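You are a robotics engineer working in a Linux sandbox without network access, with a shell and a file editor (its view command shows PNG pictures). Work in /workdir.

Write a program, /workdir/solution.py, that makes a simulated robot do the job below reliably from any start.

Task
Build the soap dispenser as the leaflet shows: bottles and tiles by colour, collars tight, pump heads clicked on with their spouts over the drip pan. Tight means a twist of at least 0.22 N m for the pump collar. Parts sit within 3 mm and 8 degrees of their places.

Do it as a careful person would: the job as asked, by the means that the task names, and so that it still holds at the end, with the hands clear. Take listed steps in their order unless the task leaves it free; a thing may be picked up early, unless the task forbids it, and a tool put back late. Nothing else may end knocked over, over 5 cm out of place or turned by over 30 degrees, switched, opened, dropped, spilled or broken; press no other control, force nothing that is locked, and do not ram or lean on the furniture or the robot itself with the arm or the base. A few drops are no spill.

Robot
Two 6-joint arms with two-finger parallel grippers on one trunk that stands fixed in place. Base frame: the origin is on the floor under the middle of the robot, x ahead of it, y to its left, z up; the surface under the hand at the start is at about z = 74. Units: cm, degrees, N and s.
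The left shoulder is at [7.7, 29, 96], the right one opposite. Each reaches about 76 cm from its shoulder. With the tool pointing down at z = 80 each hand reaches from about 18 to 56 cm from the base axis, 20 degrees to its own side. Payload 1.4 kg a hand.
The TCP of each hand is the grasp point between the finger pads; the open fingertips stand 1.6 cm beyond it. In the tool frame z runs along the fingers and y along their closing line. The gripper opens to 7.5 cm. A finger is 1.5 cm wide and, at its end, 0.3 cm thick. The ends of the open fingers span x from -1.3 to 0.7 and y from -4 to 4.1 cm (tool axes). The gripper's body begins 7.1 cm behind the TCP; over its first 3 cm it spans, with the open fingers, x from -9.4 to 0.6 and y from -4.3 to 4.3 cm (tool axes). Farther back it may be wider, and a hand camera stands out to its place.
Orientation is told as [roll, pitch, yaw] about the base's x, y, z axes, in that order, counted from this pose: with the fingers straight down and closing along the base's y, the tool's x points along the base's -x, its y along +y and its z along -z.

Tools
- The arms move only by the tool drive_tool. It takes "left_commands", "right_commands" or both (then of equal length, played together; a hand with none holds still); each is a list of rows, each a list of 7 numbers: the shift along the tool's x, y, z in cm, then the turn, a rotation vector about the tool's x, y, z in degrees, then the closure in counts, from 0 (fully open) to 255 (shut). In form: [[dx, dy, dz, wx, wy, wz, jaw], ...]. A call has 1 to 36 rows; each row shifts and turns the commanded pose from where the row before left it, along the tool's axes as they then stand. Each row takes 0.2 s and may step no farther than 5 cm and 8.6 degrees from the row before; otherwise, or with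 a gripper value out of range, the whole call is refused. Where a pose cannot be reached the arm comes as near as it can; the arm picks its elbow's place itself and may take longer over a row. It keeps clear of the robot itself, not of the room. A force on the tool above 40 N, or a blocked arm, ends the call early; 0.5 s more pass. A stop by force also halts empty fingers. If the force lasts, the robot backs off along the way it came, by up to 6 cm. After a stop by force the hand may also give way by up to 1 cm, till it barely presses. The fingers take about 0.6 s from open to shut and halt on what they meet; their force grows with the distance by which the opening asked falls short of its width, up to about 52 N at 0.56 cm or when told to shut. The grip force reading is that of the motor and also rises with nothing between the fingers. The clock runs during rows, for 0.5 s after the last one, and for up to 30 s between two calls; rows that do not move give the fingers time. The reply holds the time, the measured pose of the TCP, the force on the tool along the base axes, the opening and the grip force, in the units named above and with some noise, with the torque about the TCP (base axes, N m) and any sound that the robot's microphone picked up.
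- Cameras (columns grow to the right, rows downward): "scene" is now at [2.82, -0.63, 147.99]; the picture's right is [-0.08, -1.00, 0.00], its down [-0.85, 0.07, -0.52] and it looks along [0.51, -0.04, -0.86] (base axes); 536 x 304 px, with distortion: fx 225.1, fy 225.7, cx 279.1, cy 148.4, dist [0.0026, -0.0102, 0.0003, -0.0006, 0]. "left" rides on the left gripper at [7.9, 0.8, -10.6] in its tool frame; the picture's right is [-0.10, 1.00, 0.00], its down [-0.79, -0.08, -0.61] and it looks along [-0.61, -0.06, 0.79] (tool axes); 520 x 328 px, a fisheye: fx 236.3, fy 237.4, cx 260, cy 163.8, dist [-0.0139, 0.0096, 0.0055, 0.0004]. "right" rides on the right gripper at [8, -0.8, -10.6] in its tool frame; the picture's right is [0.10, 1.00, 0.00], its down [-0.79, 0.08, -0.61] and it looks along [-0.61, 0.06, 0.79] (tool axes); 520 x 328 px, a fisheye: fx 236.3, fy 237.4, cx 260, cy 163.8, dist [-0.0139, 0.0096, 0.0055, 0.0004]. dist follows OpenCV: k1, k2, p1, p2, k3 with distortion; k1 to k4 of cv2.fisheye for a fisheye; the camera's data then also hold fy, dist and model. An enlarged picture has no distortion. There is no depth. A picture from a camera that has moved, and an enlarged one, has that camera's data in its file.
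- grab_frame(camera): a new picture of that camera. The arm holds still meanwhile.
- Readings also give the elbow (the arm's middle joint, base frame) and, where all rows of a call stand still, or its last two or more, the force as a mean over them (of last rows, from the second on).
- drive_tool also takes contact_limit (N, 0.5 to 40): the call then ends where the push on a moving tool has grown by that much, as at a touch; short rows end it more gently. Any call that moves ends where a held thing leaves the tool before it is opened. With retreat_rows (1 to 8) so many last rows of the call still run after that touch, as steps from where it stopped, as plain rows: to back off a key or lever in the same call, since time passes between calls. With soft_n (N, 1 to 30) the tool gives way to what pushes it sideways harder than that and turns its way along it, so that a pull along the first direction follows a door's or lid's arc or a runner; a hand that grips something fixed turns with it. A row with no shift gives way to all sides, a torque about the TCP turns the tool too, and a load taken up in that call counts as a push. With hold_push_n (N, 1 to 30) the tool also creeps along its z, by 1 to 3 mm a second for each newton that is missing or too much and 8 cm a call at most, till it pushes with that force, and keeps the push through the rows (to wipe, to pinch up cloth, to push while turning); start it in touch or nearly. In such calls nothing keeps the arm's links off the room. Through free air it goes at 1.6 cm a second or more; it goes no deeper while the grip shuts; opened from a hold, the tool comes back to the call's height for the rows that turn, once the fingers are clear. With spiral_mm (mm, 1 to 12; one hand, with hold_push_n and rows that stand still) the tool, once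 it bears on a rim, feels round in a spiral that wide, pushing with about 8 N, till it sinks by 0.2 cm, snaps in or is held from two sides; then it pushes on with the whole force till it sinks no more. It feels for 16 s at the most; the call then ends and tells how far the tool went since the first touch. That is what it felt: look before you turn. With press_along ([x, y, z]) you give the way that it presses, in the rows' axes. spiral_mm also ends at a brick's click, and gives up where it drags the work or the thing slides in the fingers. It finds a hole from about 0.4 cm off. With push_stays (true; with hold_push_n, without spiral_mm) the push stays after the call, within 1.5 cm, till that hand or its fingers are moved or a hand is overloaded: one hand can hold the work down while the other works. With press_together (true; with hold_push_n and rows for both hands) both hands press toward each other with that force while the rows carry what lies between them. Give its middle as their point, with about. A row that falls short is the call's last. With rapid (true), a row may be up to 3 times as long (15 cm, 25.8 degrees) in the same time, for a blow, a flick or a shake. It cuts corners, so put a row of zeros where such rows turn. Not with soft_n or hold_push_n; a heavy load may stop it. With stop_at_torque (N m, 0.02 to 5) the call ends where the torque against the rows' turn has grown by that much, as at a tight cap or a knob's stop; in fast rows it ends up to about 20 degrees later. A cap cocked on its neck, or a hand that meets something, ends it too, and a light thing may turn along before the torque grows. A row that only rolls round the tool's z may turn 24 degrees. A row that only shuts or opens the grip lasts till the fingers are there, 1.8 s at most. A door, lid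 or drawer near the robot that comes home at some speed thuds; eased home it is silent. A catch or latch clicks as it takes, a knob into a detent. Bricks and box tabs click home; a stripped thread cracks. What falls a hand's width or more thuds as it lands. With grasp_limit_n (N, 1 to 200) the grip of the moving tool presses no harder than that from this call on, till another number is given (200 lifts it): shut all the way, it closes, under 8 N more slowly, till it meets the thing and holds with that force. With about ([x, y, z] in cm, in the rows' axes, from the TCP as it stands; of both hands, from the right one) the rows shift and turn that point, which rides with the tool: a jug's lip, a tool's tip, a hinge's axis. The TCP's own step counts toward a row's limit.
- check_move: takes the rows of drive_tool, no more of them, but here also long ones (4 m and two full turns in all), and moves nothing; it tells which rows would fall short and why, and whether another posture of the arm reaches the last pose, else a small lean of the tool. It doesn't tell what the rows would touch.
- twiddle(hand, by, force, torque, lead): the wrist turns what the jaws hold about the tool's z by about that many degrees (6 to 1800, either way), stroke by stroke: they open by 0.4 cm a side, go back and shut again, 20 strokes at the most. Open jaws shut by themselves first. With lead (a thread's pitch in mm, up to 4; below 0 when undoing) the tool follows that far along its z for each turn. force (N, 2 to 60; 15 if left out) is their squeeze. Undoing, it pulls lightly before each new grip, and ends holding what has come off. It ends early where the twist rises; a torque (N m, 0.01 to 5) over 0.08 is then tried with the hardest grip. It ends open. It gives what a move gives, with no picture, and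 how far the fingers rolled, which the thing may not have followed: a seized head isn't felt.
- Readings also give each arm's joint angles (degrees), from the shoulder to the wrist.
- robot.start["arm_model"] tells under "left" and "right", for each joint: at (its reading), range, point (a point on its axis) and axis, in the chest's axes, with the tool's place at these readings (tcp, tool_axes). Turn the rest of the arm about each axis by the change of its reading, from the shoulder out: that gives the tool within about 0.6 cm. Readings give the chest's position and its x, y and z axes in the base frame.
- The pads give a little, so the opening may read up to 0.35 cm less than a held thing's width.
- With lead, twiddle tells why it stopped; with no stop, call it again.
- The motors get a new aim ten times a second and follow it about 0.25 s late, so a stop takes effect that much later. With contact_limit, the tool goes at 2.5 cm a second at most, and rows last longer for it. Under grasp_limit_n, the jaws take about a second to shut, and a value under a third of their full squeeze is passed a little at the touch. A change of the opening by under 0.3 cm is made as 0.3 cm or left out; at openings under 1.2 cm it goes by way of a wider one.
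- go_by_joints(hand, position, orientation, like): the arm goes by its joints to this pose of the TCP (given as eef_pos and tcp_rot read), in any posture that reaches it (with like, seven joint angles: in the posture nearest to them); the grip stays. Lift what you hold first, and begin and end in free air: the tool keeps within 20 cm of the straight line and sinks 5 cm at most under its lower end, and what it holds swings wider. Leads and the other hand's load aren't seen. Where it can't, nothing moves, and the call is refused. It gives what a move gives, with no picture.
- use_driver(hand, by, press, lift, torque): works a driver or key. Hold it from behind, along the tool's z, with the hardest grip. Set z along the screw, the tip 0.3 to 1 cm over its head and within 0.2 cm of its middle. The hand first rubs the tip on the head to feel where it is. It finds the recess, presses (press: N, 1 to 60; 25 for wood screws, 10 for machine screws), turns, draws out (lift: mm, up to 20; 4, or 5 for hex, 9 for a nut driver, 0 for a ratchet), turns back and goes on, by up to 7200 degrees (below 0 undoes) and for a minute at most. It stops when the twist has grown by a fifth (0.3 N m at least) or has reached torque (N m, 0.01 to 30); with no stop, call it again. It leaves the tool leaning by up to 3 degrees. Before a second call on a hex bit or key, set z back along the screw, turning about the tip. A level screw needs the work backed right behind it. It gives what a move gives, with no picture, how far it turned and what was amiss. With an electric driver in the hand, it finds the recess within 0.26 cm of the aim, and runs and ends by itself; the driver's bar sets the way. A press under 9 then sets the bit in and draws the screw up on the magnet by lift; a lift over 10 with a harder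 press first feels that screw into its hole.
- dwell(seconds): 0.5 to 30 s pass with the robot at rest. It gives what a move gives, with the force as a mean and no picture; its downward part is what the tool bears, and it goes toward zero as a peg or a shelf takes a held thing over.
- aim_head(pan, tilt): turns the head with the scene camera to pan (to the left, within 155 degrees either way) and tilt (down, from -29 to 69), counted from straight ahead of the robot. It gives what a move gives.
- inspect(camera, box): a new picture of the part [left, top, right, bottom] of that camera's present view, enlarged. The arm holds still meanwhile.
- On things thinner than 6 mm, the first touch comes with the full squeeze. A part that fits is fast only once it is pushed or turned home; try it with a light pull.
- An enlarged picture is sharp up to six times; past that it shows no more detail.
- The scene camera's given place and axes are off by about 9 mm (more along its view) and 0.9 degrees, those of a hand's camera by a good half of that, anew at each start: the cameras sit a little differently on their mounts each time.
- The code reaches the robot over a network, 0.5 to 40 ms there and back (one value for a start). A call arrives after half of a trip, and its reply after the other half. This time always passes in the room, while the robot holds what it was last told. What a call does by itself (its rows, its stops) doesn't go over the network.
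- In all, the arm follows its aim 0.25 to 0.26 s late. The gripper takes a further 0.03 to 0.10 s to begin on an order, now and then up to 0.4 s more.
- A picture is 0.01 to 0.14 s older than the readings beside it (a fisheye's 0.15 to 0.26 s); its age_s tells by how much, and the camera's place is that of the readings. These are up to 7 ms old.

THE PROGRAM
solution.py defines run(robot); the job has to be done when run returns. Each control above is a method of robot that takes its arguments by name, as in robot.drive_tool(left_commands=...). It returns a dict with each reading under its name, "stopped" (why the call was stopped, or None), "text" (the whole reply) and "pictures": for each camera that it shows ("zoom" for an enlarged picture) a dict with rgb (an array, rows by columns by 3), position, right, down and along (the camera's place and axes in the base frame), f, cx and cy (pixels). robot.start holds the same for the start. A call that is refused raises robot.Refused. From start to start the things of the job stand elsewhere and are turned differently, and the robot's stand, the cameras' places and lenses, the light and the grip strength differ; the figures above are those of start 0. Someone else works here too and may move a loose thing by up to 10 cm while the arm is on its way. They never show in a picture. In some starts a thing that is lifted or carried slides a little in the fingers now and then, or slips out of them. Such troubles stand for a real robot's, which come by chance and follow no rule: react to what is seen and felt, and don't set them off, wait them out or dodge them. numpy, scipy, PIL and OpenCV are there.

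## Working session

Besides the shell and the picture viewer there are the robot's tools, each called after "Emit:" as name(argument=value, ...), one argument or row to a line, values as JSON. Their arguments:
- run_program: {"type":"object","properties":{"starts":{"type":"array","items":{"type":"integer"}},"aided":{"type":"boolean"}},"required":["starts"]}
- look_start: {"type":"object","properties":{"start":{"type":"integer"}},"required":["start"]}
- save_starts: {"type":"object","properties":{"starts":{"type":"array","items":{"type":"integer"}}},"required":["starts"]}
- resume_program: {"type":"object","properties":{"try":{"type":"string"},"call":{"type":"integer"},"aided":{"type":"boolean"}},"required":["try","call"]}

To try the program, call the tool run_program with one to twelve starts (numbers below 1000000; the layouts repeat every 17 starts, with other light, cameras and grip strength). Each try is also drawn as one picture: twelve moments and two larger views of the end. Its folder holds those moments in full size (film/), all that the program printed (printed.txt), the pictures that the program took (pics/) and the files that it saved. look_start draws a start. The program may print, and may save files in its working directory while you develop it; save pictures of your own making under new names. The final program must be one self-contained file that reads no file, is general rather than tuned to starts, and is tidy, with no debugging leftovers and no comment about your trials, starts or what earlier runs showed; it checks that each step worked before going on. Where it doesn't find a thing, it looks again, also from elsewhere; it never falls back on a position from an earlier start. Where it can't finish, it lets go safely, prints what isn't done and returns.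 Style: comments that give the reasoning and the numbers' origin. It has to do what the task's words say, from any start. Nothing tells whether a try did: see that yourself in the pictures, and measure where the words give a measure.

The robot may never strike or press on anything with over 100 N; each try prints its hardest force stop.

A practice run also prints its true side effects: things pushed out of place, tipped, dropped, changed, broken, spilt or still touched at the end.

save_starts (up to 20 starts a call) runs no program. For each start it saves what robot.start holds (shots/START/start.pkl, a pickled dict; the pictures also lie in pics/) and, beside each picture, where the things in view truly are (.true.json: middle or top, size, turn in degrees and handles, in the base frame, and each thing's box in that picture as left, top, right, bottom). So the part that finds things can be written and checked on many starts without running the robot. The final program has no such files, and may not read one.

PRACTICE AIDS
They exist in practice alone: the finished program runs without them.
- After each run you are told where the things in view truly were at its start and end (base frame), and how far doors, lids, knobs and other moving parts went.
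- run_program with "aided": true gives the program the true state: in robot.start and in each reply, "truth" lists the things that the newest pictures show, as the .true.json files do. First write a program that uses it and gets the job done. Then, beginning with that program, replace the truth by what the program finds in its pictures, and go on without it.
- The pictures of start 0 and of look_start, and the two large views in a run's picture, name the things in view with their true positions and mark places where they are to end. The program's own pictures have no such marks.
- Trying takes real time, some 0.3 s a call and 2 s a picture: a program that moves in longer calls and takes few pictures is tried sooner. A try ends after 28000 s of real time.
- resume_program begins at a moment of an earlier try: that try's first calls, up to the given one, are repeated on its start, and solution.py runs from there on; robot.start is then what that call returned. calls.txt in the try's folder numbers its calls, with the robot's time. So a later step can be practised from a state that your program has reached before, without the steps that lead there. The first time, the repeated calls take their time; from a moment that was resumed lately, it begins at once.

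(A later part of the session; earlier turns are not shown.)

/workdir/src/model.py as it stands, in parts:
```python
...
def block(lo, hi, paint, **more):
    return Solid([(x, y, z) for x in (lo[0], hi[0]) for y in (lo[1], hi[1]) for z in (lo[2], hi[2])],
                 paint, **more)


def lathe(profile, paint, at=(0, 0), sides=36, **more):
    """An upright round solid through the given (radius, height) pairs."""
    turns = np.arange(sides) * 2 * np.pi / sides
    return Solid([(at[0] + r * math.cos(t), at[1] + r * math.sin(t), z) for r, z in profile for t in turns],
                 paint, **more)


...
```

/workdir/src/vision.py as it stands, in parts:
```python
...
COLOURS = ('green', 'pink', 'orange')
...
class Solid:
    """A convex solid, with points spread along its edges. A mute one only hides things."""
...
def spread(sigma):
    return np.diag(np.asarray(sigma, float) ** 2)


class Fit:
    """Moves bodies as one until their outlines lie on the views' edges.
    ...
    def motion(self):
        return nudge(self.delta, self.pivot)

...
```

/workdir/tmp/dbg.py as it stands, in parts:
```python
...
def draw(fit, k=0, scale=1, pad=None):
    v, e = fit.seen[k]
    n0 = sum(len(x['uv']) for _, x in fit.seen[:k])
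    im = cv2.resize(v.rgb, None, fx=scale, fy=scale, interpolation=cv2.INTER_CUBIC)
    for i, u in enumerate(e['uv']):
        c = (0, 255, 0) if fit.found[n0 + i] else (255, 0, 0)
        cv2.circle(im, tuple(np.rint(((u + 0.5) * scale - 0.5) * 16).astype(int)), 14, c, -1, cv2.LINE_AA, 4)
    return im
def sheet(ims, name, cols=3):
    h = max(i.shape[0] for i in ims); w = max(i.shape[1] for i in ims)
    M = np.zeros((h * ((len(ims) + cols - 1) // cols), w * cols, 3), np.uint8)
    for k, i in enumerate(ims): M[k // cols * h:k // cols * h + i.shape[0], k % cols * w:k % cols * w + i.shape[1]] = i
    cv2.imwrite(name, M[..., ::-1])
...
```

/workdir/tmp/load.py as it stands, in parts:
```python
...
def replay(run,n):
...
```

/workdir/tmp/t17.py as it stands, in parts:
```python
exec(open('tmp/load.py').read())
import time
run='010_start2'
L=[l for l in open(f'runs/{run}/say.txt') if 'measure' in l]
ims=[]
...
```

```bash
cd /workdir; grep -E "=====|align|felt|seated|RESULT|TRUTH|pick miss|force" runs/011_start2/say.txt | grep -v CHECKP | cut -c1-200
```

```text
43 ===== green tile left 28.0 2.8 
49 pick miss [-0.12  0.04  1.96] 
58 align [  0.1    0.3   -0.17   0.21 -11.82  -0.07] 
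60 align [-0.06 -0.44  0.17 -0.64  0.17 -0.49] 
62 align [-0.2  -0.06  0.52 -0.26  0.05  0.05] 
65 align [-0.16  0.03  0.45  0.4   0.06  0.37] 
67 align [-0.22  0.02  0.47  0.21  0.34  0.05] 
67 TRUTH [('green name tile', [43.6, 6.6, 79.7], -90.0, 12), ('pink name tile', [37.5, 33.0, 76.4], -90.0, 0), ('orange name tile', [37.5, 25.2, 76.4], -90.0, 0)] 
68    > l 8 [43.24  6.88 81.13] lag [-0.31  0.25  1.89] [0.94 0.2  0.17] F [-3.7 -1.2 10.2] M [ 0.28 -0.57  0.09] w 4.32 27.6  stopped in row 5 (left hand): the force on the tool passed its limit at 4
68 felt [-0.57  0.35  1.64  1.15  0.55  0.24] 
68 seated [-0.52  0.51  1.41  1.13  0.9   0.5 ] 
72 RESULT green tile [0. 0. 0. 0. 0. 0.] 
72 TRUTH [('green name tile', [43.2, 7.1, 77.5], -91.0, 90), ('pink name tile', [37.5, 33.0, 76.4], -90.0, 0), ('orange name tile', [37.5, 25.2, 76.4], -90.0, 0)] 
72 ===== pink tile left 10.0 2.22 
78 pick miss [-0.11 -0.06  1.87] 
89 align [ 0.03  0.09 -0.21  0.59 -1.34  0.29] 
91 align [ 0.04  0.06  0.04 -0.12  0.01  0.03] 
93 align [-0.11 -0.   -0.07 -0.05  0.04  0.11] 
95 align [ 0.01  0.1  -0.14  0.08  0.25 -0.22] 
97 align [ 0.02 -0.05  0.02  0.11 -0.21 -0.18] 
97 TRUTH [('green name tile', [43.2, 7.1, 77.5], -91.0, 90), ('pink name tile', [43.7, -0.1, 79.2], -90.0, 1), ('orange name tile', [37.5, 25.2, 76.4], -90.0, 0)] 
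100 felt [-0.02 -0.02  0.01  0.07 -0.24 -0.2 ] 
100 seated [-0.08  0.01  0.03 -0.02  1.11 -0.13] 
103 RESULT pink tile [-0.04 -0.04  0.04 -0.27 -0.74 -0.14] 
103 TRUTH [('green name tile', [43.2, 7.1, 77.5], -91.0, 90), ('pink name tile', [43.7, 0.0, 78.0], -90.0, 0), ('orange name tile', [37.5, 25.2, 76.4], -90.0, 0)] 
103 ===== orange tile left 20.0 2.94 
109 pick miss [-0.22 -0.08  2.17] 
111 pick miss [-0.13  0.09  1.83] 
113 pick miss [-0.04  0.05  1.79] 
124 align [-0.02  0.22 -0.16  0.67 -2.65  0.09] 
126 align [-0.14 -0.06  0.33  0.04  0.31 -0.09] 
128 align [-0.07 -0.07  0.34 -0.34  0.03 -0.07] 
130 align [-0.17 -0.07  0.23 -0.2   0.19 -0.24] 
132 align [-0.07 -0.02  0.32  0.08 -0.14  0.13] 
132 TRUTH [('green name tile', [43.2, 7.1, 77.5], -91.0, 90), ('pink name tile', [43.7, 0.0, 78.0], -90.0, 0), ('orange name tile', [43.7, -6.6, 79.5], -90.0, 2)] 
135 felt [-0.19  0.01  0.73  0.18 -0.03 -0.  ] 
135 seated [-0.1  -0.11  1.36 -0.19 -0.44 -0.01] 
138 RESULT orange tile [-0.02  0.    0.03 -0.14 -0.48  0.63] 
138 TRUTH [('green name tile', [43.2, 7.1, 77.5], -91.0, 90), ('pink name tile', [43.7, -0.1, 78.0], -90.0, 0), ('orange name tile', [43.7, -6.6, 78.0], -89.0, 0)] 
138 ===== drip pan left 0.0 2.51 
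145 pick miss [0.07 0.06 1.81] 
154 align [-0.15 -0.11 -0.08 -0.03  0.03  0.3 ] 
156 align [-0.14  0.15 -0.07  0.15  0.04 -0.04] 
158 align [ 0.15 -0.12  0.1   0.04 -0.44  0.04] 
161 align [-0.03  0.19 -0.05  0.24  0.42  0.02] 
163 align [ 0.09 -0.09  0.   -0.02 -0.48  0.  ] 
163 TRUTH [('steel drip pan', [40.5, -0.3, 78.0], 90.0, 1)] 
165 felt [ 0.11 -0.11  0.18 -0.38  0.1   0.19] 
165 seated [ 0.08 -0.3   0.58 -4.28  0.31  0.29] 
168 RESULT drip pan [ 0.22 -0.18  0.26 -2.56  0.07  1.57] 
168 TRUTH [('steel drip pan', [40.2, 0.0, 77.6], 92.0, 3)] 
168 ===== green bottle left 10.0 0.8 
178 pick miss [-0.07 -0.16  1.83] 
180 pick miss [-0.    0.06  1.86] 
192 align [ 0.01  0.12  0.03  0.51 -0.08 -0.  ] 
194 align [ 0.09 -0.01  0.1  -0.15 -0.29  0.21] 
196 align [-0.07  0.07  0.07  0.35  0.26 -0.11] 
198 align [-0.03 -0.04 -0.11 -0.17  0.01  0.06] 
198 TRUTH [('green refill bottle', [47.6, 6.6, 83.5], -91.0, 1), ('pink refill bottle', [50.1, 16.1, 80.2], -141.0, 0), ('orange refill bottle', [51.5, 36.3, 80.2], 43.0, 0)] 
200 felt [-0.02 -0.05  0.01 -0.29 -0.08  0.07] 
200 seated [ 0.13 -0.03  0.07 -0.27 -0.68  0.26] 
204 RESULT green bottle [-0.02 -0.04 -0.16 -0.01  0.55 -0.71] 
204 TRUTH [('green refill bottle', [47.5, 6.6, 81.8], -91.0, 0), ('pink refill bottle', [50.1, 16.1, 80.2], -141.0, 0), ('orange refill bottle', [51.5, 36.3, 80.2], 43.0, 0)] 
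204 ===== pink bottle left 20.0 1.58 
211 pick miss [-0.04 -0.07  2.01] 
225 align [-0.08  0.09 -0.02  0.47  0.25  0.02] 
227 align [-0.12 -0.17  0.1  -0.12  0.49  0.23] 
229 align [ 0.01 -0.06  0.04 -0.29  0.03  0.12] 
229 TRUTH [('green refill bottle', [47.5, 6.6, 81.8], -91.0, 0), ('pink refill bottle', [47.6, 0.0, 83.7], 90.0, 0), ('orange refill bottle', [51.5, 36.3, 80.2], 43.0, 0)] 
232 felt [ 0.01 -0.   -0.12  0.4  -0.09  0.18] 
232 seated [-0.07 -0.14 -0.02  0.16  0.34 -0.3 ] 
236 RESULT pink bottle [-0.09 -0.03  0.08  1.3   0.51 -0.01] 
236 TRUTH [('green refill bottle', [47.5, 6.6, 81.8], -91.0, 0), ('pink refill bottle', [47.6, 0.0, 81.8], 90.0, 0), ('orange refill bottle', [51.5, 36.3, 80.2], 43.0, 0)] 
236 ===== orange bottle left 28.0 2.18 
244 pick miss [-0.   -0.13  1.99] 
258 align [-0.06  0.08  0.09  0.08 -0.21  0.23] 
260 align [-0.06 -0.12  0.07 -0.16 -0.07 -0.28] 
262 align [ 0.02  0.04 -0.06  0.15  0.    0.13] 
262 TRUTH [('green refill bottle', [47.5, 6.6, 81.8], -91.0, 0), ('pink refill bottle', [47.6, 0.0, 81.8], 90.0, 0), ('orange refill bottle', [47.6, -6.6, 83.6], 0.0, 1)] 
264 felt [ 0.03 -0.05 -0.07  0.04 -0.03  0.15] 
264 seated [ 0.12 -0.02 -0.02  0.01 -0.22  0.15] 
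267 RESULT orange bottle [ 0.01  0.13  0.    0.51  1.01 -0.41] 
267 TRUTH [('green refill bottle', [47.5, 6.6, 81.8], -91.0, 0), ('pink refill bottle', [47.6, 0.0, 81.8], 90.0, 0), ('orange refill bottle', [47.6, -6.6, 81.8], 0.0, 0)] 
267 ===== yoke left 20.0 1.42 
273 pick miss [0.01 0.   1.85] 
283 align [-0.05 -0.21  0.03  0.41  0.13  0.3 ] 
285 align [ 0.03  0.02 -0.1   0.02  0.12  0.01] 
285 TRUTH [('black yoke', [47.6, 0.0, 87.9], -90.0, 0)] 
288 felt [ 0.11  0.04 -0.01 -0.12 -0.06 -0.07] 
288 seated [ 0.11  0.07  0.04 -0.09  0.05  0.  ] 
291 RESULT yoke [ 0.07 -0.02 -0.2  -0.1   0.19 -0.19] 
291 TRUTH [('black yoke', [47.6, 0.0, 84.9], -90.0, 0)] 
297 ===== pump insert right 35.0 4.67 
304 pick miss [ 0.06 -0.22  1.69] 
306 pick miss [ 0.09 -0.02  1.85] 
318 align [ 0.07 -0.21 -0.07 -0.2  -0.5  -0.32] 
320 align [-0.1   0.01 -0.02  0.06  0.01 -0.05] 
322 align [-0.02  0.    0.01 -0.19  0.1   0.27] 
322 TRUTH [('pump insert', [47.7, 6.8, 93.9], -90.0, 0), ('pump insert', [50.5, -26.0, 82.1], -90.0, 0), ('pump insert', [50.5, -31.5, 82.1], -90.0, 0)] 
329 felt [-0.11  0.02  0.01  0.21  0.06  0.39] 
329 seated [ 0.17  0.18 -0.23  0.55 -0.39  0.54] 
332 RESULT pump insert [-0.1   0.07 -0.04 -0.58  0.04 -0.08] 
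332 TRUTH [('pump insert', [47.6, 6.6, 83.7], -90.0, 0), ('pump insert', [50.5, -26.0, 82.1], -90.0, 0), ('pump insert', [50.5, -31.5, 82.1], -90.0, 0)] 
332 ===== pump insert right 28.0 4.89 
340 pick miss [-0.04  0.05  1.84] 
352 align [-0.05  0.16 -0.19 -0.18 -0.09 -0.31] 
354 align [-0.06 -0.04 -0.08  0.01  0.12  0.09] 
354 TRUTH [('pump insert', [47.6, 6.6, 83.7], -90.0, 0), ('pump insert', [47.6, -0.2, 94.0], -74.0, 1), ('pump insert', [50.5, -31.5, 82.1], -90.0, 0)] 
361 felt [-0.01 -0.07 -0.1   0.62  0.08  0.28] 
361 seated [ 0.13 -0.08 -0.03  0.64 -0.53  0.26] 
365 RESULT pump insert [-0.03  0.05 -0.13 -0.64 -0.83 -0.01] 
365 TRUTH [('pump insert', [47.6, 6.6, 83.7], -90.0, 0), ('pump insert', [47.6, -0.1, 83.7], -75.0, 0), ('pump insert', [50.5, -31.5, 82.1], -90.0, 0)] 
365 ===== pump insert right 28.0 4.39 
373 pick miss [-0.09 -0.05  1.81] 
385 align [-0.14  0.02 -0.12 -0.19  0.01 -0.65] 
387 align [-0.   -0.02  0.06  0.05 -0.03  0.33] 
387 TRUTH [('pump insert', [47.6, 6.6, 83.7], -90.0, 0), ('pump insert', [47.6, -0.1, 83.7], -75.0, 0), ('pump insert', [47.7, -6.7, 94.1], -59.0, 0)] 
394 felt [ 0.02 -0.04 -0.11  0.15 -0.21  0.44] 
394 seated [-0.01 -0.03  0.02  0.14 -0.76  0.39] 
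398 RESULT pump insert [-0.   -0.02  0.02 -0.64  0.01  0.01] 
398 TRUTH [('pump insert', [47.6, 6.6, 83.7], -90.0, 0), ('pump insert', [47.6, -0.1, 83.7], -75.0, 0), ('pump insert', [47.7, -6.6, 83.7], -59.0, 0)] 
```

```bash
cd /workdir && grep -E "=====|align|felt|seated|RESULT|pick miss|force" runs/011_start0/say.txt | grep -v CHECKP | cut -c1-100; tail -5 runs/011_start0/say.txt | cut -c1-200
```

```text
43 ===== green tile left 28.0 2.5 
49 pick miss [-0.11  0.14  1.97] 
51 pick miss [-0.07  0.    1.91] 
60 align [ 0.18  0.11  0.03  0.04 -2.72 -0.03] 
62 align [ 0.06  0.11 -0.03  0.37  0.01 -0.11] 
64 align [-0.01  0.04  0.13 -0.03  0.2  -0.09] 
66 felt [ 0.04  0.01 -0.01 -0.19  0.01 -0.07] 
66 seated [ 0.01  0.06  0.03 -0.19  0.39 -0.1 ] 
69 RESULT green tile [-0.01  0.06 -0.02 -0.16 -0.31 -0.11] 
69 ===== pink tile left 20.0 2.12 
75 pick miss [ 0.05 -0.14  1.82] 
86 align [ 0.25  0.11 -0.28  0.16 -2.91  0.04] 
88 align [-0.22  0.19 -0.17  0.31  0.34  0.09] 
90 align [-0.   -0.1   0.26 -0.11  0.07 -0.42] 
92 align [ 0.04  0.06 -0.09 -0.06  0.1   0.09] 
94 felt [-0.01  0.07 -0.09 -0.1   0.14  0.06] 
94 seated [ 0.04  0.05  0.07 -0.2   0.3   0.07] 
98 RESULT pink tile [-0.    0.04  0.05 -0.   -0.13 -0.04] 
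98 ===== orange tile left 35.0 3.61 
104 pick miss [-0.13 -0.05  1.85] 
115 align [ 0.41 -0.02  0.23 -0.05 -1.32  0.16] 
117 align [-0.15  0.19 -0.64  0.44  0.9   0.16] 
119 align [ 0.14 -0.16  0.48 -0.1  -0.86 -0.04] 
121 align [-0.01  0.11 -0.03  0.05 -2.17  0.24] 
123 align [ 0.02  0.05 -0.26  0.28  0.3  -0.14] 
125 felt [ 0.01  0.07 -0.04  0.21  0.38 -0.21] 
125 seated [-0.    0.06 -0.12  0.23  0.27 -0.11] 
128 RESULT orange tile [-0.01  0.05  0.01 -0.03 -0.41 -0.15] 
128 ===== drip pan left 10.0 3.36 
136 pick miss [-0.01  0.15  1.81] 
137 pick miss [-0.    0.05  1.91] 
153 align [-0.01 -0.07 -0.01  0.6  -0.19 -0.12] 
155 align [-0.08  0.09 -0.15 -0.08 -0.18 -0.11] 
157 align [ 0.02 -0.01  0.11  0.01  0.28 -0.13] 
159 felt [ 0.05 -0.04 -0.03 -0.2   0.21 -0.15] 
159 seated [ 0.05 -0.02  0.04 -0.39  0.27 -0.13] 
162 RESULT drip pan [ 0.05 -0.01  0.04 -0.43 -0.   -0.17] 
162 ===== green bottle left 35.0 2.82 
169 locate left [-0.05 -0.3  -0.01 -0.51  0.24  0.16] sd [0.18 0.22 0.25] [0.02 0.06 0.05] 0.89 178 [f096]
169 fit green bottle [-0.51  0.14 -0.08 -0.5   0.22  4.4 ] [0.08 0.06 0.05 0.2  0.25 0.96] sup 0.62 score 0.41 134 [f097]
171    > l 6 [64.63 21.88 85.66] lag [ 0.01 -0.04 -0.15] [0.05 0.17 0.11] F [ 7.68 -1.1   0.42] M [0.01 0.   0.04] w 3.93 0.0   
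171 locate left [ 0.   -0.24 -0.05 -0.27  0.14  0.  ] sd [0.16 0.19 0.21] [0.02 0.07 0.04] 0.9 131 [f098]
171 fit green bottle [ 0.08 -0.09 -0.09 -0.15  0.08 -0.21] [0.08 0.04 0.04 0.19 0.26 0.88] sup 0.55 score 0.35 130 [f099]
```

```bash
cd /workdir && awk '$1>=49 && $1<=68' runs/011_start2/say.txt | cut -c1-190; awk '$1>=122 && $1<=136' runs/011_start2/say.txt | grep ">" | cut -c1-190
```

```text
49    > l 6 [37.23 17.45 79.75] lag [-0.04 -0.07  0.15] [ 0.13 -0.38  0.3 ] F [ 0.16 -0.53  1.33] M [0.01 0.01 0.03] w 6.03 0.0   
49 locate left [ 0.07 -0.01 -0.03  0.17  0.03 -0.33] sd [0.17 0.13 0.12] [0.02 0.01 0.01] 0.89 332 [f013]
49 fit green tile [ 0.13 -0.   -0.05 -0.07  0.   -0.11] [0.03 0.01 0.02 0.23 0.3  0.64] sup 0.99 score 0.61 146 [f014]
49 pick miss [-0.12  0.04  1.96] 
50    > l 4 [37.28 17.46 77.79] lag [0.01 0.03 0.03] [-0.   -0.02  0.1 ] F [-0.5 -1.2  1.9] M [0.04 0.04 0.04] w 6.03 0.0   
52    > l 2 [37.24 17.48 77.68] lag [ 0.05 -0.03 -0.03] [-0.08  0.09 -0.14] F [ 0.16 -0.21  1.01] M [0.   0.05 0.01] w 4.32 28.1 {'grasp_limit_n': 30}  
54    > l 5 [37.14 17.52 80.61] lag [-0.07  0.05 -0.08] [ 0.11  0.21 -0.05] F [ 0.35  0.36 -2.87] M [-0.03  0.   -0.03] w 4.32 28.2   
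54 travel left [43.19  6.6  82.19] rise 2 lack 0.1 
56    > l 10 [43.09  6.58 82.35] lag [-0.1  -0.08  0.13] [-0.08  0.21 -0.35] F [-0.35  0.02  1.67] M [0.03 0.04 0.01] w 4.32 27.8   
58    > l 6 [43.18  6.6  80.65] lag [-0.   -0.01  0.06] [-0.09 -0.29  0.2 ] F [-0.15 -0.5   1.29] M [0.02 0.02 0.03] w 4.32 27.8   
58 locate left [ 0.05  0.28 -0.18  0.3   0.29  0.07] sd [0.23 0.24 0.22] [0.01 0.01 0.01] 0.91 764 [f015]
58 fit green tile [ 0.08 -0.01 -0.04  0.    0.07  0.09] [0.03 0.01 0.04 0.35 0.56 0.27] sup 0.66 score 0.37 85 [f016]
58 fit green tile [  0.43  -0.    -0.09  -0.   -11.94   0.07] [0.03 0.02 0.07 0.77 0.57 0.37] sup 0.83 score 0.51 111 [f017]
58 align [  0.1    0.3   -0.17   0.21 -11.82  -0.07] 
60    > l 8 [43.78  6.37 80.85] lag [ 0.06 -0.32  0.19] [-0.41  0.04 -0.29] F [-3.36 -0.55  4.92] M [ 0.25 -0.17  0.01] w 4.32 27.6   
60 locate left [-0.06 -0.19 -0.   -0.28  0.09 -0.38] sd [0.21 0.19 0.19] [0.01 0.01 0.01] 0.92 936 [f018]
60 fit green tile [ 0.01  0.01  0.01 -0.01 -0.03  0.03] [0.03 0.01 0.04 0.33 0.36 0.27] sup 0.8 score 0.5 118 [f019]
60 fit green tile [ 0.01  0.01  0.    0.02 -0.06  0.06] [0.05 0.02 0.06 0.68 0.56 0.51] sup 0.8 score 0.5 119 [f020]
60 align [-0.06 -0.44  0.17 -0.64  0.17 -0.49] 
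62    > l 6 [43.67  6.59 81.1 ] lag [-0.1  -0.1   0.48] [-0.29 -0.04 -0.01] F [-3.14 -5.8  14.79] M [ 0.64 -0.76  0.07] w 4.32 27.5   
62 locate left [-0.09 -0.04  0.1  -0.09  0.01  0.08] sd [0.1  0.08 0.13] [0.01 0.01 0.01] 0.93 925 [f021]
62 fit green tile [ 0.02 -0.   -0.   -0.01 -0.05  0.03] [0.03 0.01 0.04 0.33 0.36 0.27] sup 0.86 score 0.56 119 [f022]
62 fit green tile [ 0.04 -0.   -0.03 -0.01 -0.28  0.04] [0.05 0.02 0.07 0.7  0.6  0.5 ] sup 0.84 score 0.55 119 [f023]
62 align [-0.2  -0.06  0.52 -0.26  0.05  0.05] 
65    > l 6 [43.66  6.66 81.  ] lag [-0.22 -0.09  0.37] [0.45 0.05 0.35] F [-6.36 -5.05 21.02] M [ 0.85 -1.04  0.15] w 4.32 27.7   
65 locate left [-0.05 -0.06  0.14  0.15 -0.15  0.14] sd [0.1  0.1  0.06] [0.01 0.01 0.01] 0.93 928 [f024]
65 fit green tile [ 0.01  0.01  0.   -0.02 -0.03  0.01] [0.03 0.01 0.04 0.33 0.36 0.27] sup 0.84 score 0.55 121 [f025]
65 fit green tile [ 0.02  0.   -0.01 -0.06 -0.14 -0.01] [0.05 0.02 0.07 0.7  0.59 0.51] sup 0.83 score 0.54 121 [f026]
65 align [-0.16  0.03  0.45  0.4   0.06  0.37] 
67    > l 6 [43.59  6.71 81.  ] lag [-0.19  0.03  0.37] [0.32 0.32 0.21] F [-10.85  -6.6   27.87] M [ 1.23 -1.48  0.2 ] w 4.32 28.1   
67 locate left [-0.02 -0.1   0.17 -0.06 -0.16 -0.06] sd [0.06 0.05 0.05] [0.01 0.01 0.01] 0.91 909 [f027]
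67 fit green tile [ 0.02 -0.    0.01 -0.02  0.01  0.02] [0.03 0.01 0.04 0.33 0.36 0.27] sup 0.89 score 0.57 123 [f028]
67 fit green tile [ 0.03 -0.   -0.01 -0.04 -0.11  0.  ] [0.05 0.02 0.07 0.7  0.6  0.51] sup 0.88 score 0.57 124 [f029]
67 align [-0.22  0.02  0.47  0.21  0.34  0.05] 
67 TRUTH [('green name tile', [43.6, 6.6, 79.7], -90.0, 12), ('pink name tile', [37.5, 33.0, 76.4], -90.0, 0), ('orange name tile', [37.5, 25.2, 76.4], -90.0, 0)] 
67 CHECKPOINT 58 aligned 
68    > l 8 [43.24  6.88 81.13] lag [-0.31  0.25  1.89] [0.94 0.2  0.17] F [-3.7 -1.2 10.2] M [ 0.28 -0.57  0.09] w 4.32 27.6  stopped in row 5 (left hand): the force on the tool passed its 
68 felt [-0.57  0.35  1.64  1.15  0.55  0.24] 
68 locate left [ 0.07  0.18 -0.23 -0.02  0.27  0.28] sd [0.28 0.27 0.23] [0.01 0.01 0.01] 0.77 740 [f030]
68 fit green tile [ 0.02 -0.01  0.01 -0.02  0.09  0.03] [0.03 0.01 0.04 0.33 0.36 0.27] sup 0.87 score 0.55 123 [f031]
68 fit green tile [ 0.01 -0.01  0.02 -0.05  0.22  0.03] [0.05 0.01 0.07 0.65 0.6  0.49] sup 0.87 score 0.56 123 [f032]
68 seated [-0.52  0.51  1.41  1.13  0.9   0.5 ] 
122    > l 20 [43.45 -6.6  82.7 ] lag [ 0.15 -0.08  0.22] [-0.42  0.1  -0.17] F [0.   0.11 1.21] M [-0.03  0.05  0.01] w 4.32 27.8   ('stops so far', '1, the hardest at 45 N') 
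124    > l 6 [43.4  -6.5  80.71] lag [ 0.04  0.11 -0.02] [ 0.29 -0.11  0.24] F [ 2.21 -3.23  1.74] M [-0.12 -0.16  0.01] w 4.32 28.0   ('stops so far', '1, the hardest at 45 N') 
126    > l 6 [43.46 -6.63 80.96] lag [-0.09 -0.05  0.28] [ 0.09  0.11 -0.  ] F [-2.87  1.99  3.81] M [-0.21 -0.23  0.  ] w 4.32 27.6   ('stops so far', '1, the hardest at 45 N') 
128    > l 6 [43.47 -6.61 80.91] lag [-0.05 -0.03  0.3 ] [-0.37  0.11 -0.11] F [ 1.66 -3.64  9.5 ] M [-0.5  -0.57 -0.07] w 4.32 28.0   ('stops so far', '1, the hardest at 45 N') 
130    > l 6 [43.39 -6.6  80.81] lag [-0.15 -0.05  0.2 ] [-0.2   0.17 -0.21] F [ 0.38 -3.25 11.42] M [-0.57 -0.64 -0.07] w 4.32 27.6   ('stops so far', '1, the hardest at 45 N') 
132    > l 6 [43.45 -6.6  80.92] lag [-0.1  -0.03  0.31] [ 0.12 -0.07  0.14] F [-4.14  0.46 14.76] M [-0.67 -0.81 -0.08] w 4.32 27.7   ('stops so far', '1, the hardest at 45 N') 
135    > l 8 [43.33 -6.6  80.17] lag [-0.11  0.    0.99] [ 0.07  0.07 -0.17] F [-9.71  5.85 27.01] M [-1.31 -1.48 -0.14] w 4.32 27.2   ('stops so far', '1, the hardest at 45 N') 
136    > l 2 [43.06 -6.74 80.15] lag [-0.39 -0.14  0.93] [-0.44  1.   -0.65] F [-10.74   5.64  26.95] M [-1.23 -1.62 -0.21] w 5.07 0.0   ('stops so far', '1, the hardest at 45 N') 
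```

```bash
cd /workdir && rm -f tmp/a.png; python3 - <<'E'
from PIL import Image
ims=[Image.open(f).crop((520,0,1040,520)) for f in ['runs/011_start2/f014.jpg','runs/011_start2/f016.jpg','runs/011_start2/f017.jpg','runs/011_start0/f097.jpg','runs/011_start0/f099.jpg']]
ims.append(Image.open('runs/011_start0/f099.jpg').crop((0,0,520,520)))
M=Image.new('RGB',(1560,1040))
for k,i in enumerate(ims): M.paste(i,(k%3*520,k//3*520))
M.save('tmp/a.png')
E
```

```text
(no output)
```

View /workdir/tmp/a.png

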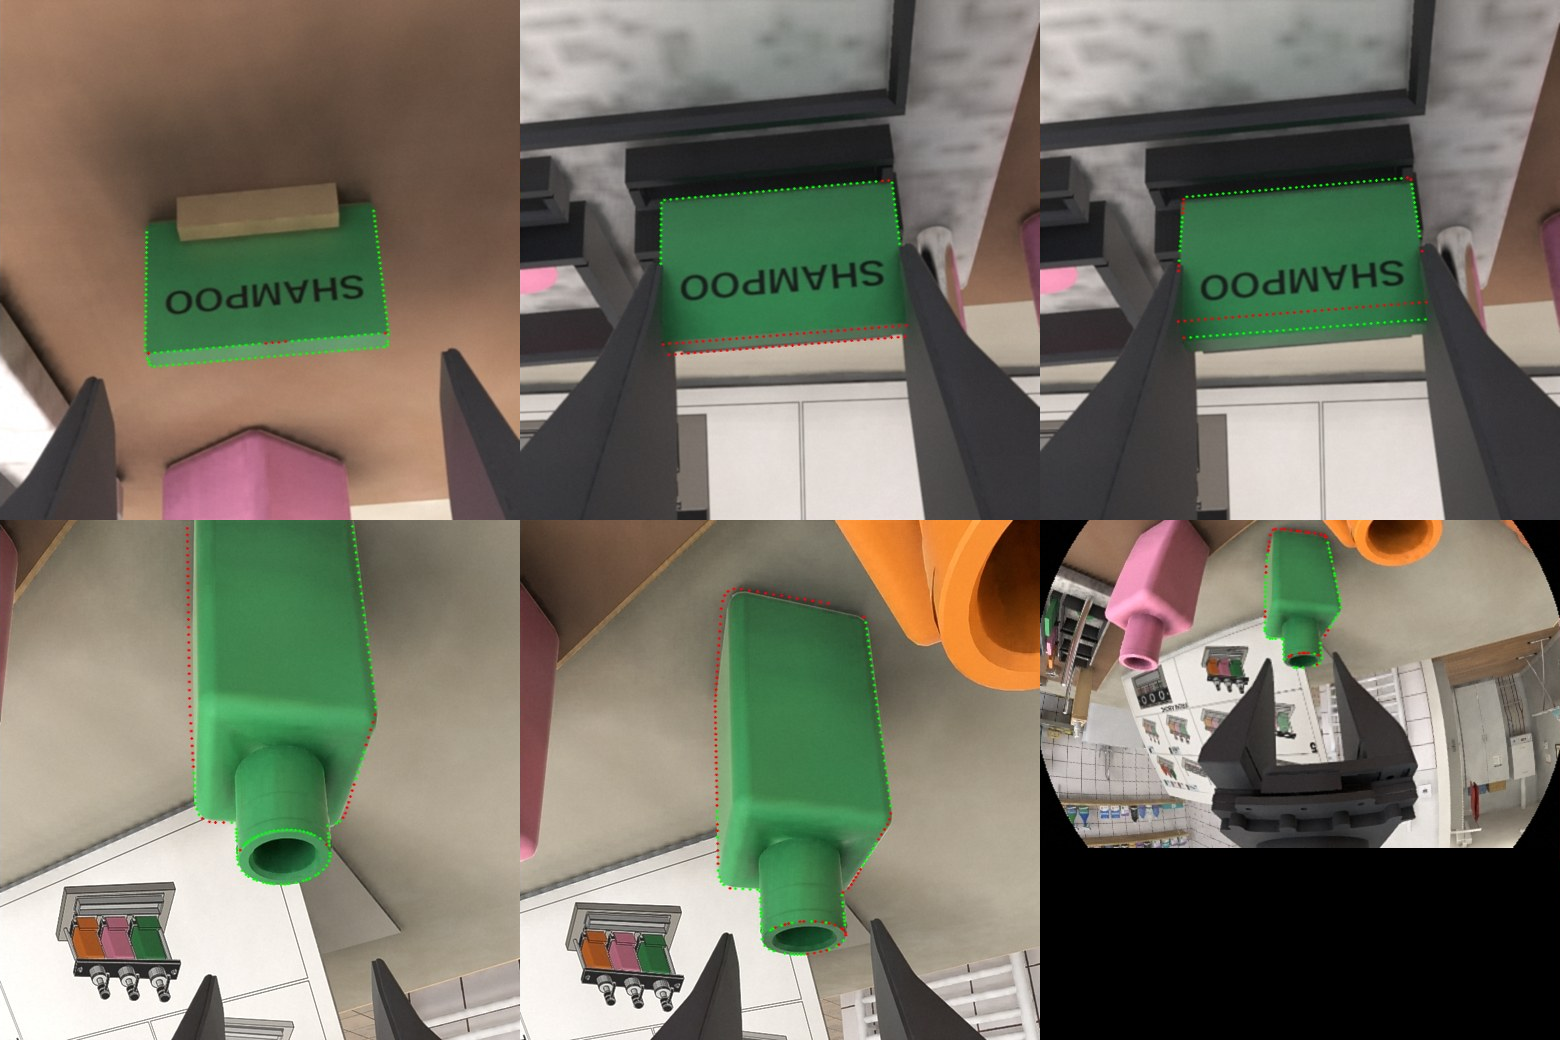

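```bash
cd /workdir && python3 - <<'E'
import json
for t in json.load(open('shots/2/pics/000_scene.true.json'))['things']: print({k:v for k,v in t.items() if k!='box'})
E
cat tmp/ba.py
```

```text
{'name': 'green refill bottle', 'centre': [52.0, 28.8, 80.2], 'size': [4.6, 4.6, 10.6], 'yaw': -80.0, 'tilt': 0, 'foot_top_z': [74.9, 85.5]}
{'name': 'green name tile', 'centre': [37.5, 17.4, 76.4], 'size': [4.4, 0.5, 3.0], 'yaw': -90.0, 'tilt': 0, 'foot_top_z': [74.9, 77.9]}
{'name': 'pump insert', 'centre': [50.5, -20.5, 82.1], 'size': [2.4, 2.4, 12.9], 'yaw': -90.0, 'tilt': 0, 'foot_top_z': [75.7, 88.6]}
{'name': 'pink refill bottle', 'centre': [50.1, 16.1, 80.2], 'size': [4.6, 4.6, 10.6], 'yaw': -141.0, 'tilt': 0, 'foot_top_z': [74.9, 85.5]}
{'name': 'pink name tile', 'centre': [37.5, 33.0, 76.4], 'size': [4.4, 0.5, 3.0], 'yaw': -90.0, 'tilt': 0, 'foot_top_z': [74.9, 77.9]}
{'name': 'pump insert', 'centre': [50.5, -26.0, 82.1], 'size': [2.4, 2.4, 12.9], 'yaw': -90.0, 'tilt': 0, 'foot_top_z': [75.7, 88.6]}
{'name': 'orange refill bottle', 'centre': [51.5, 36.3, 80.2], 'size': [4.6, 4.6, 10.6], 'yaw': 43.0, 'tilt': 0, 'foot_top_z': [74.9, 85.5]}
{'name': 'orange name tile', 'centre': [37.5, 25.2, 76.4], 'size': [4.4, 0.5, 3.0], 'yaw': -90.0, 'tilt': 0, 'foot_top_z': [74.9, 77.9]}
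{'name': 'pump insert', 'centre': [50.5, -31.5, 82.1], 'size': [2.4, 2.4, 12.9], 'yaw': -90.0, 'tilt': 0, 'foot_top_z': [75.7, 88.6]}
{'name': 'black yoke', 'centre': [33.0, 0.0, 76.2], 'size': [22.8, 4.2, 0.8], 'yaw': -90.0, 'tilt': 0, 'foot_top_z': [75.8, 76.6]}
{'name': 'steel drip pan', 'centre': [26.6, 19.3, 75.6], 'size': [18.0, 3.2, 1.5], 'yaw': 98.0, 'tilt': 0, 'foot_top_z': [74.9, 76.4]}
{'name': 'pump collar', 'centre': [45.3, -20.3, 75.9], 'size': [3.4, 3.4, 2.0], 'yaw': -92.0, 'tilt': 0, 'foot_top_z': [74.9, 76.9]}
{'name': 'pump head', 'centre': [25.8, -12.3, 75.8], 'size': [2.3, 6.5, 1.9], 'yaw': -84.0, 'tilt': 0, 'foot_top_z': [74.9, 76.8]}
{'name': 'pump collar', 'centre': [38.8, -29.0, 75.9], 'size': [3.4, 3.4, 2.0], 'yaw': -101.0, 'tilt': 0, 'foot_top_z': [74.9, 76.9]}
{'name': 'pump head', 'centre': [31.5, -24.2, 75.8], 'size': [2.3, 6.5, 1.9], 'yaw': -105.0, 'tilt': 0, 'foot_top_z': [74.9, 76.8]}
{'name': 'pump collar', 'centre': [37.4, -36.9, 75.9], 'size': [3.4, 3.4, 2.0], 'yaw': 75.0, 'tilt': 0, 'foot_top_z': [74.9, 76.9]}
import time
def adjust(G, free, build, groups, iters=6, reach=6, prior_sd=0.3, verbose=True, wid=None, G0=None):
    """groups: dict(views, D (world correction applied to bodies), others(fn of group), pivot). build(G)->bodies"""
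    for it in range(iters):
        B = build(G)
        dB = []
        for k in free:
            g = dict(G); g[k] += 1e-3
            dB.append(build(g, corners_only=True))
        nf = len(free); n = nf + 6 * len(groups)
        H = np.zeros((n, n)); b = np.zeros(n); tot = 0; sq = 0; cnt = 0
        R = max(4, int(reach * (1 - it / iters)) + 2)
        for gi, g in enumerate(groups):
            for v in g['views']:
                sh = getattr(v, 'shifts', [np.eye(4)] * len(B))
                moved = [(s, g['D'] @ S @ T) for (s, T), S in zip(B, sh)]
                e = outline(v, moved, g['others'], gap=4)
                if len(e['uv']) < 5: continue
                J = np.zeros((len(e['uv']), n))
                J[:, nf + 6 * gi:nf + 6 * gi + 6] = sensitivity(v, e, g['pivot'])
                keys = e['body'] * 1000 + e['source'][:, 0]
                for key in np.unique(keys):
                    sel = np.nonzero(keys == key)[0]; bi, si = divmod(key, 1000)
                    s = B[bi][0][si]; idx = e['source'][sel, 1]
                    for k in range(nf):
                        c2, T2 = dB[k][bi][0][si], dB[k][bi][1]
                        if np.array_equal(c2, s.corners) and np.array_equal(T2, B[bi][1]): continue
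                        a, c = c2[s.ends[0][idx]], c2[s.ends[1][idx]]
                        P = apply(g['D'] @ sh[bi] @ T2, a + s.share[idx, None] * (c - a))
                        J[sel, k] = ((v.project(P) - e['uv'][sel]) * e['across'][sel]).sum(1) / 1e-3
                marks, off = edge_marks(v, e, R)
                w_ = (wid or max(0.8, R / 3.5))
                lik = marks / (1 + (off / (1.5 * w_)) ** 2) ** 2
                p = lik.argmax(1); r = off[np.arange(len(p)), p]; w = lik[np.arange(len(p)), p]
                H += (J.T * w) @ J; b += (J.T * w) @ r; tot += w.sum(); sq += (w * r * r).sum(); cnt += len(w)
        lam = np.r_[np.full(nf, 1 / prior_sd ** 2), np.tile([1, 1, 1, .1, .1, .1], len(groups))]
        C = np.linalg.inv(H + np.diag(lam)); d = C @ b
        if G0 is not None:
            b2 = b.copy(); b2[:nf] += [(G0[k] - G[k]) / prior_sd ** 2 * 4 for k in free]
            lam[:nf] *= 4
            for gi, g in enumerate(groups):
                X = inv(g['pivot']) @ g['D'] @ g['pivot']; l = 4 / np.array([.3, .3, .3, .3, .3, .3]) ** 2
                lam[nf + 6 * gi:nf + 6 * gi + 6] = l; b2[nf + 6 * gi:nf + 6 * gi + 6] -= l * np.r_[X[:3, 3], rotvec(X[:3, :3])]
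            C = np.linalg.inv(H + np.diag(lam)); d = C @ b2
        for k, x in zip(free, d): G[k] += float(x)
        for gi, g in enumerate(groups): g['D'] = nudge(d[nf + 6 * gi:nf + 6 * gi + 6], g['pivot']) @ g['D']
        if verbose: print(it, 'w', round(tot / cnt, 3), 'rms', round(math.sqrt(sq / tot), 3), 'step', np.abs(d[:nf]).max().round(3) if nf else '')
    if verbose: print(' '.join(f'{k}={G[k]:.3f}({3*math.sqrt(C[i,i]):.2f})' for i, k in enumerate(free)))
    return G
class CornersOnly:
    def __enter__(s):
        global Solid; s.S = Solid; Solid = lambda c, *a, **k: np.asarray(c, float)
    def __exit__(s, *a):
        global Solid; Solid = s.S
def wrap(f):
    def build(g, corners_only=False):
        if corners_only:
            with CornersOnly(): return f(g)
        return f(g)
    return build
def overlay(v, bodies, others, scale=1):
    e = outline(v, bodies, others, gap=4)
    im = cv2.resize(v.rgb, None, fx=scale, fy=scale, interpolation=cv2.INTER_CUBIC)
    if len(e['uv']):
        m, o = edge_marks(v, e, 4); found = (m * (np.abs(o) < 1.2)).max(1) > 0.2
        for u, f in zip(e['uv'], found):
            cv2.circle(im, tuple(np.rint(((u + 0.5) * scale - 0.5) * 16).astype(int)), 12, (0, 255, 0) if f else (255, 0, 0), -1, cv2.LINE_AA, 4)
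    return im
```

```bash
cd /workdir && cat > tmp/t18.py <<'E'
exec(open('tmp/load.py').read())
def collect(word, runs, most=40):
    out=[]
    for run in runs:
        prev=False
        for l in open(f'runs/{run}/say.txt'):
            isfit=' fit ' in l
            if isfit and not prev and word in l and '[f' in l:
                out.append((run,int(l.split('[f')[-1][:3]),[c for c in COLOURS if c in l]+[None]))
            prev=isfit
    out=out[::max(1,len(out)//most)]
    return [(replay(r,n),c[0],r,n) for r,n,c in out]
def total(data, make, g, show=False):
    S={c:make(g,c) for c in set(d[1] for d in data)}; t=[]
    for (V,B,O,P,C),c,r,n in data:
        C2=spread([.15,.15,.15,.3,.3,max(.3,min(3,math.sqrt(C[5,5])))])
        f=Fit(V[1:],[(S[c],B[0][1])],O,P,C2,small=True,tries=800); t.append(f.score)
        if show: print(r,n,c,f.delta,round(f.score,2),round(f.support,2))
    return np.mean(t)
def tune(data, make, g, step=0.06, rounds=2):
    best=total(data,make,g); print('start',best)
    for r in range(rounds):
        for k in g:
            for s in (step,-step):
                moved=False
                while True:
                    h=dict(g); h[k]+=s; t=total(data,make,h)
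                    if t>best+0.001: best,g,moved=t,h,True
                    else: break
                if moved: break
        print({k:round(v,3) for k,v in g.items()},round(best,3),flush=True); step/=2
    return g
def squircle(half,r,z0,z1,rt,paint):
    pts=[]
    for a in np.radians([0,30,60,90]):
        for b in np.radians([0,18,36,54,72,90]):
            for i in(-1,1):
                for j in(-1,1):
                    rr=r-rt*(1-math.cos(a)); x,y=half-r+rr*math.cos(b),half-r+rr*math.sin(b)
                    pts.append((i*x,j*y,z1-rt+rt*math.sin(a)))
                    if a==0: pts.append((i*x,j*y,z0))
    return Solid(pts,paint)
runs=['011_start0','011_start2']
if sys.argv[1]=='tile':
    data=[d for d in collect('tile',runs,60) if not (d[2]=='011_start2' and d[1]=='green')][::2]; print(len(data))
    g=tune(data,lambda g,c:[block((-g['x'],-g['y'],0),(g['x'],g['y'],g['z']),c,spacing=0.12)],dict(z=3,x=.25,y=2.2),0.04)
if sys.argv[1]=='bottle':
    data=collect('bottle',runs,14); print(len(data))
    g=tune(data,lambda g,c:[squircle(g['h'],g['r'],g['z0'],g['z1'],min(g['rt'],g['r']-.01),c),lathe([(g['n'],g['z1']),(g['n'],g['top'])],c,spacing=0.12)],dict(r=.65,h=2.29,rt=.45,z0=0,z1=8,n=1.2,top=10.6),0.08)
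E
(python3 tmp/t18.py tile > tmp/o1.txt 2>&1 &) ; timeout 550 python3 tmp/t18.py bottle; cat tmp/o1.txt
```

```text
25
start 0.4639267790582118
{'r': 0.49, 'h': 2.29, 'rt': 0.53, 'z0': 0, 'z1': 7.92, 'n': 1.2, 'top': 10.6} 0.504
{'r': 0.49, 'h': 2.29, 'rt': 0.53, 'z0': 0, 'z1': 7.96, 'n': 1.24, 'top': 10.56} 0.55
23
start 0.6781202992835843
{'z': 2.96, 'x': 0.25, 'y': 2.2} 0.694
{'z': 2.98, 'x': 0.25, 'y': 2.2} 0.696
```

```bash
cd /workdir && cat > tmp/t19.py <<'E'
exec(open('tmp/load.py').read())
ims=[]
for n in (96,98):
    V,B,O,P,C=replay('011_start0',n); f=Fit(V,B,O,P,C); print(f.delta); ims.append(draw(f,0,2))
sheet(ims,'tmp/a.png',2)
for n in (97,99):
    V,B,O,P,C=replay('011_start0',n)
    for s in ([.6,.6,.6,2,2,6],[.6,.6,.3,.5,.5,6]):
        f=Fit(V,B,O,P,spread(s),small=True); print(f.delta,f.score,f.support, (f.motion@B[0][1])[:3,3])
E
rm -f tmp/a.png; python3 tmp/t19.py
```

```text
[ 0.05  0.3   0.01  0.51 -0.24 -0.16]
[-0.    0.24  0.05  0.27 -0.14 -0.  ]
[-0.12 -0.14 -0.31 -0.87 -0.5   0.52] 0.4778515341406385 0.7125748502994012 [65.28 21.16 73.69]
[-0.21 -0.09 -0.32 -0.36  0.43  0.41] 0.487322112031627 0.7844311377245509 [65.19 21.21 73.68]
[ 0.46 -0.29 -0.3  -0.1  -0.21 -4.26] 0.4408116973234826 0.7309644670050761 [65.35 21.15 73.62]
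[ 0.42 -0.27 -0.29 -0.06 -0.05 -4.09] 0.44491325259392855 0.72 [65.32 21.17 73.63]
```

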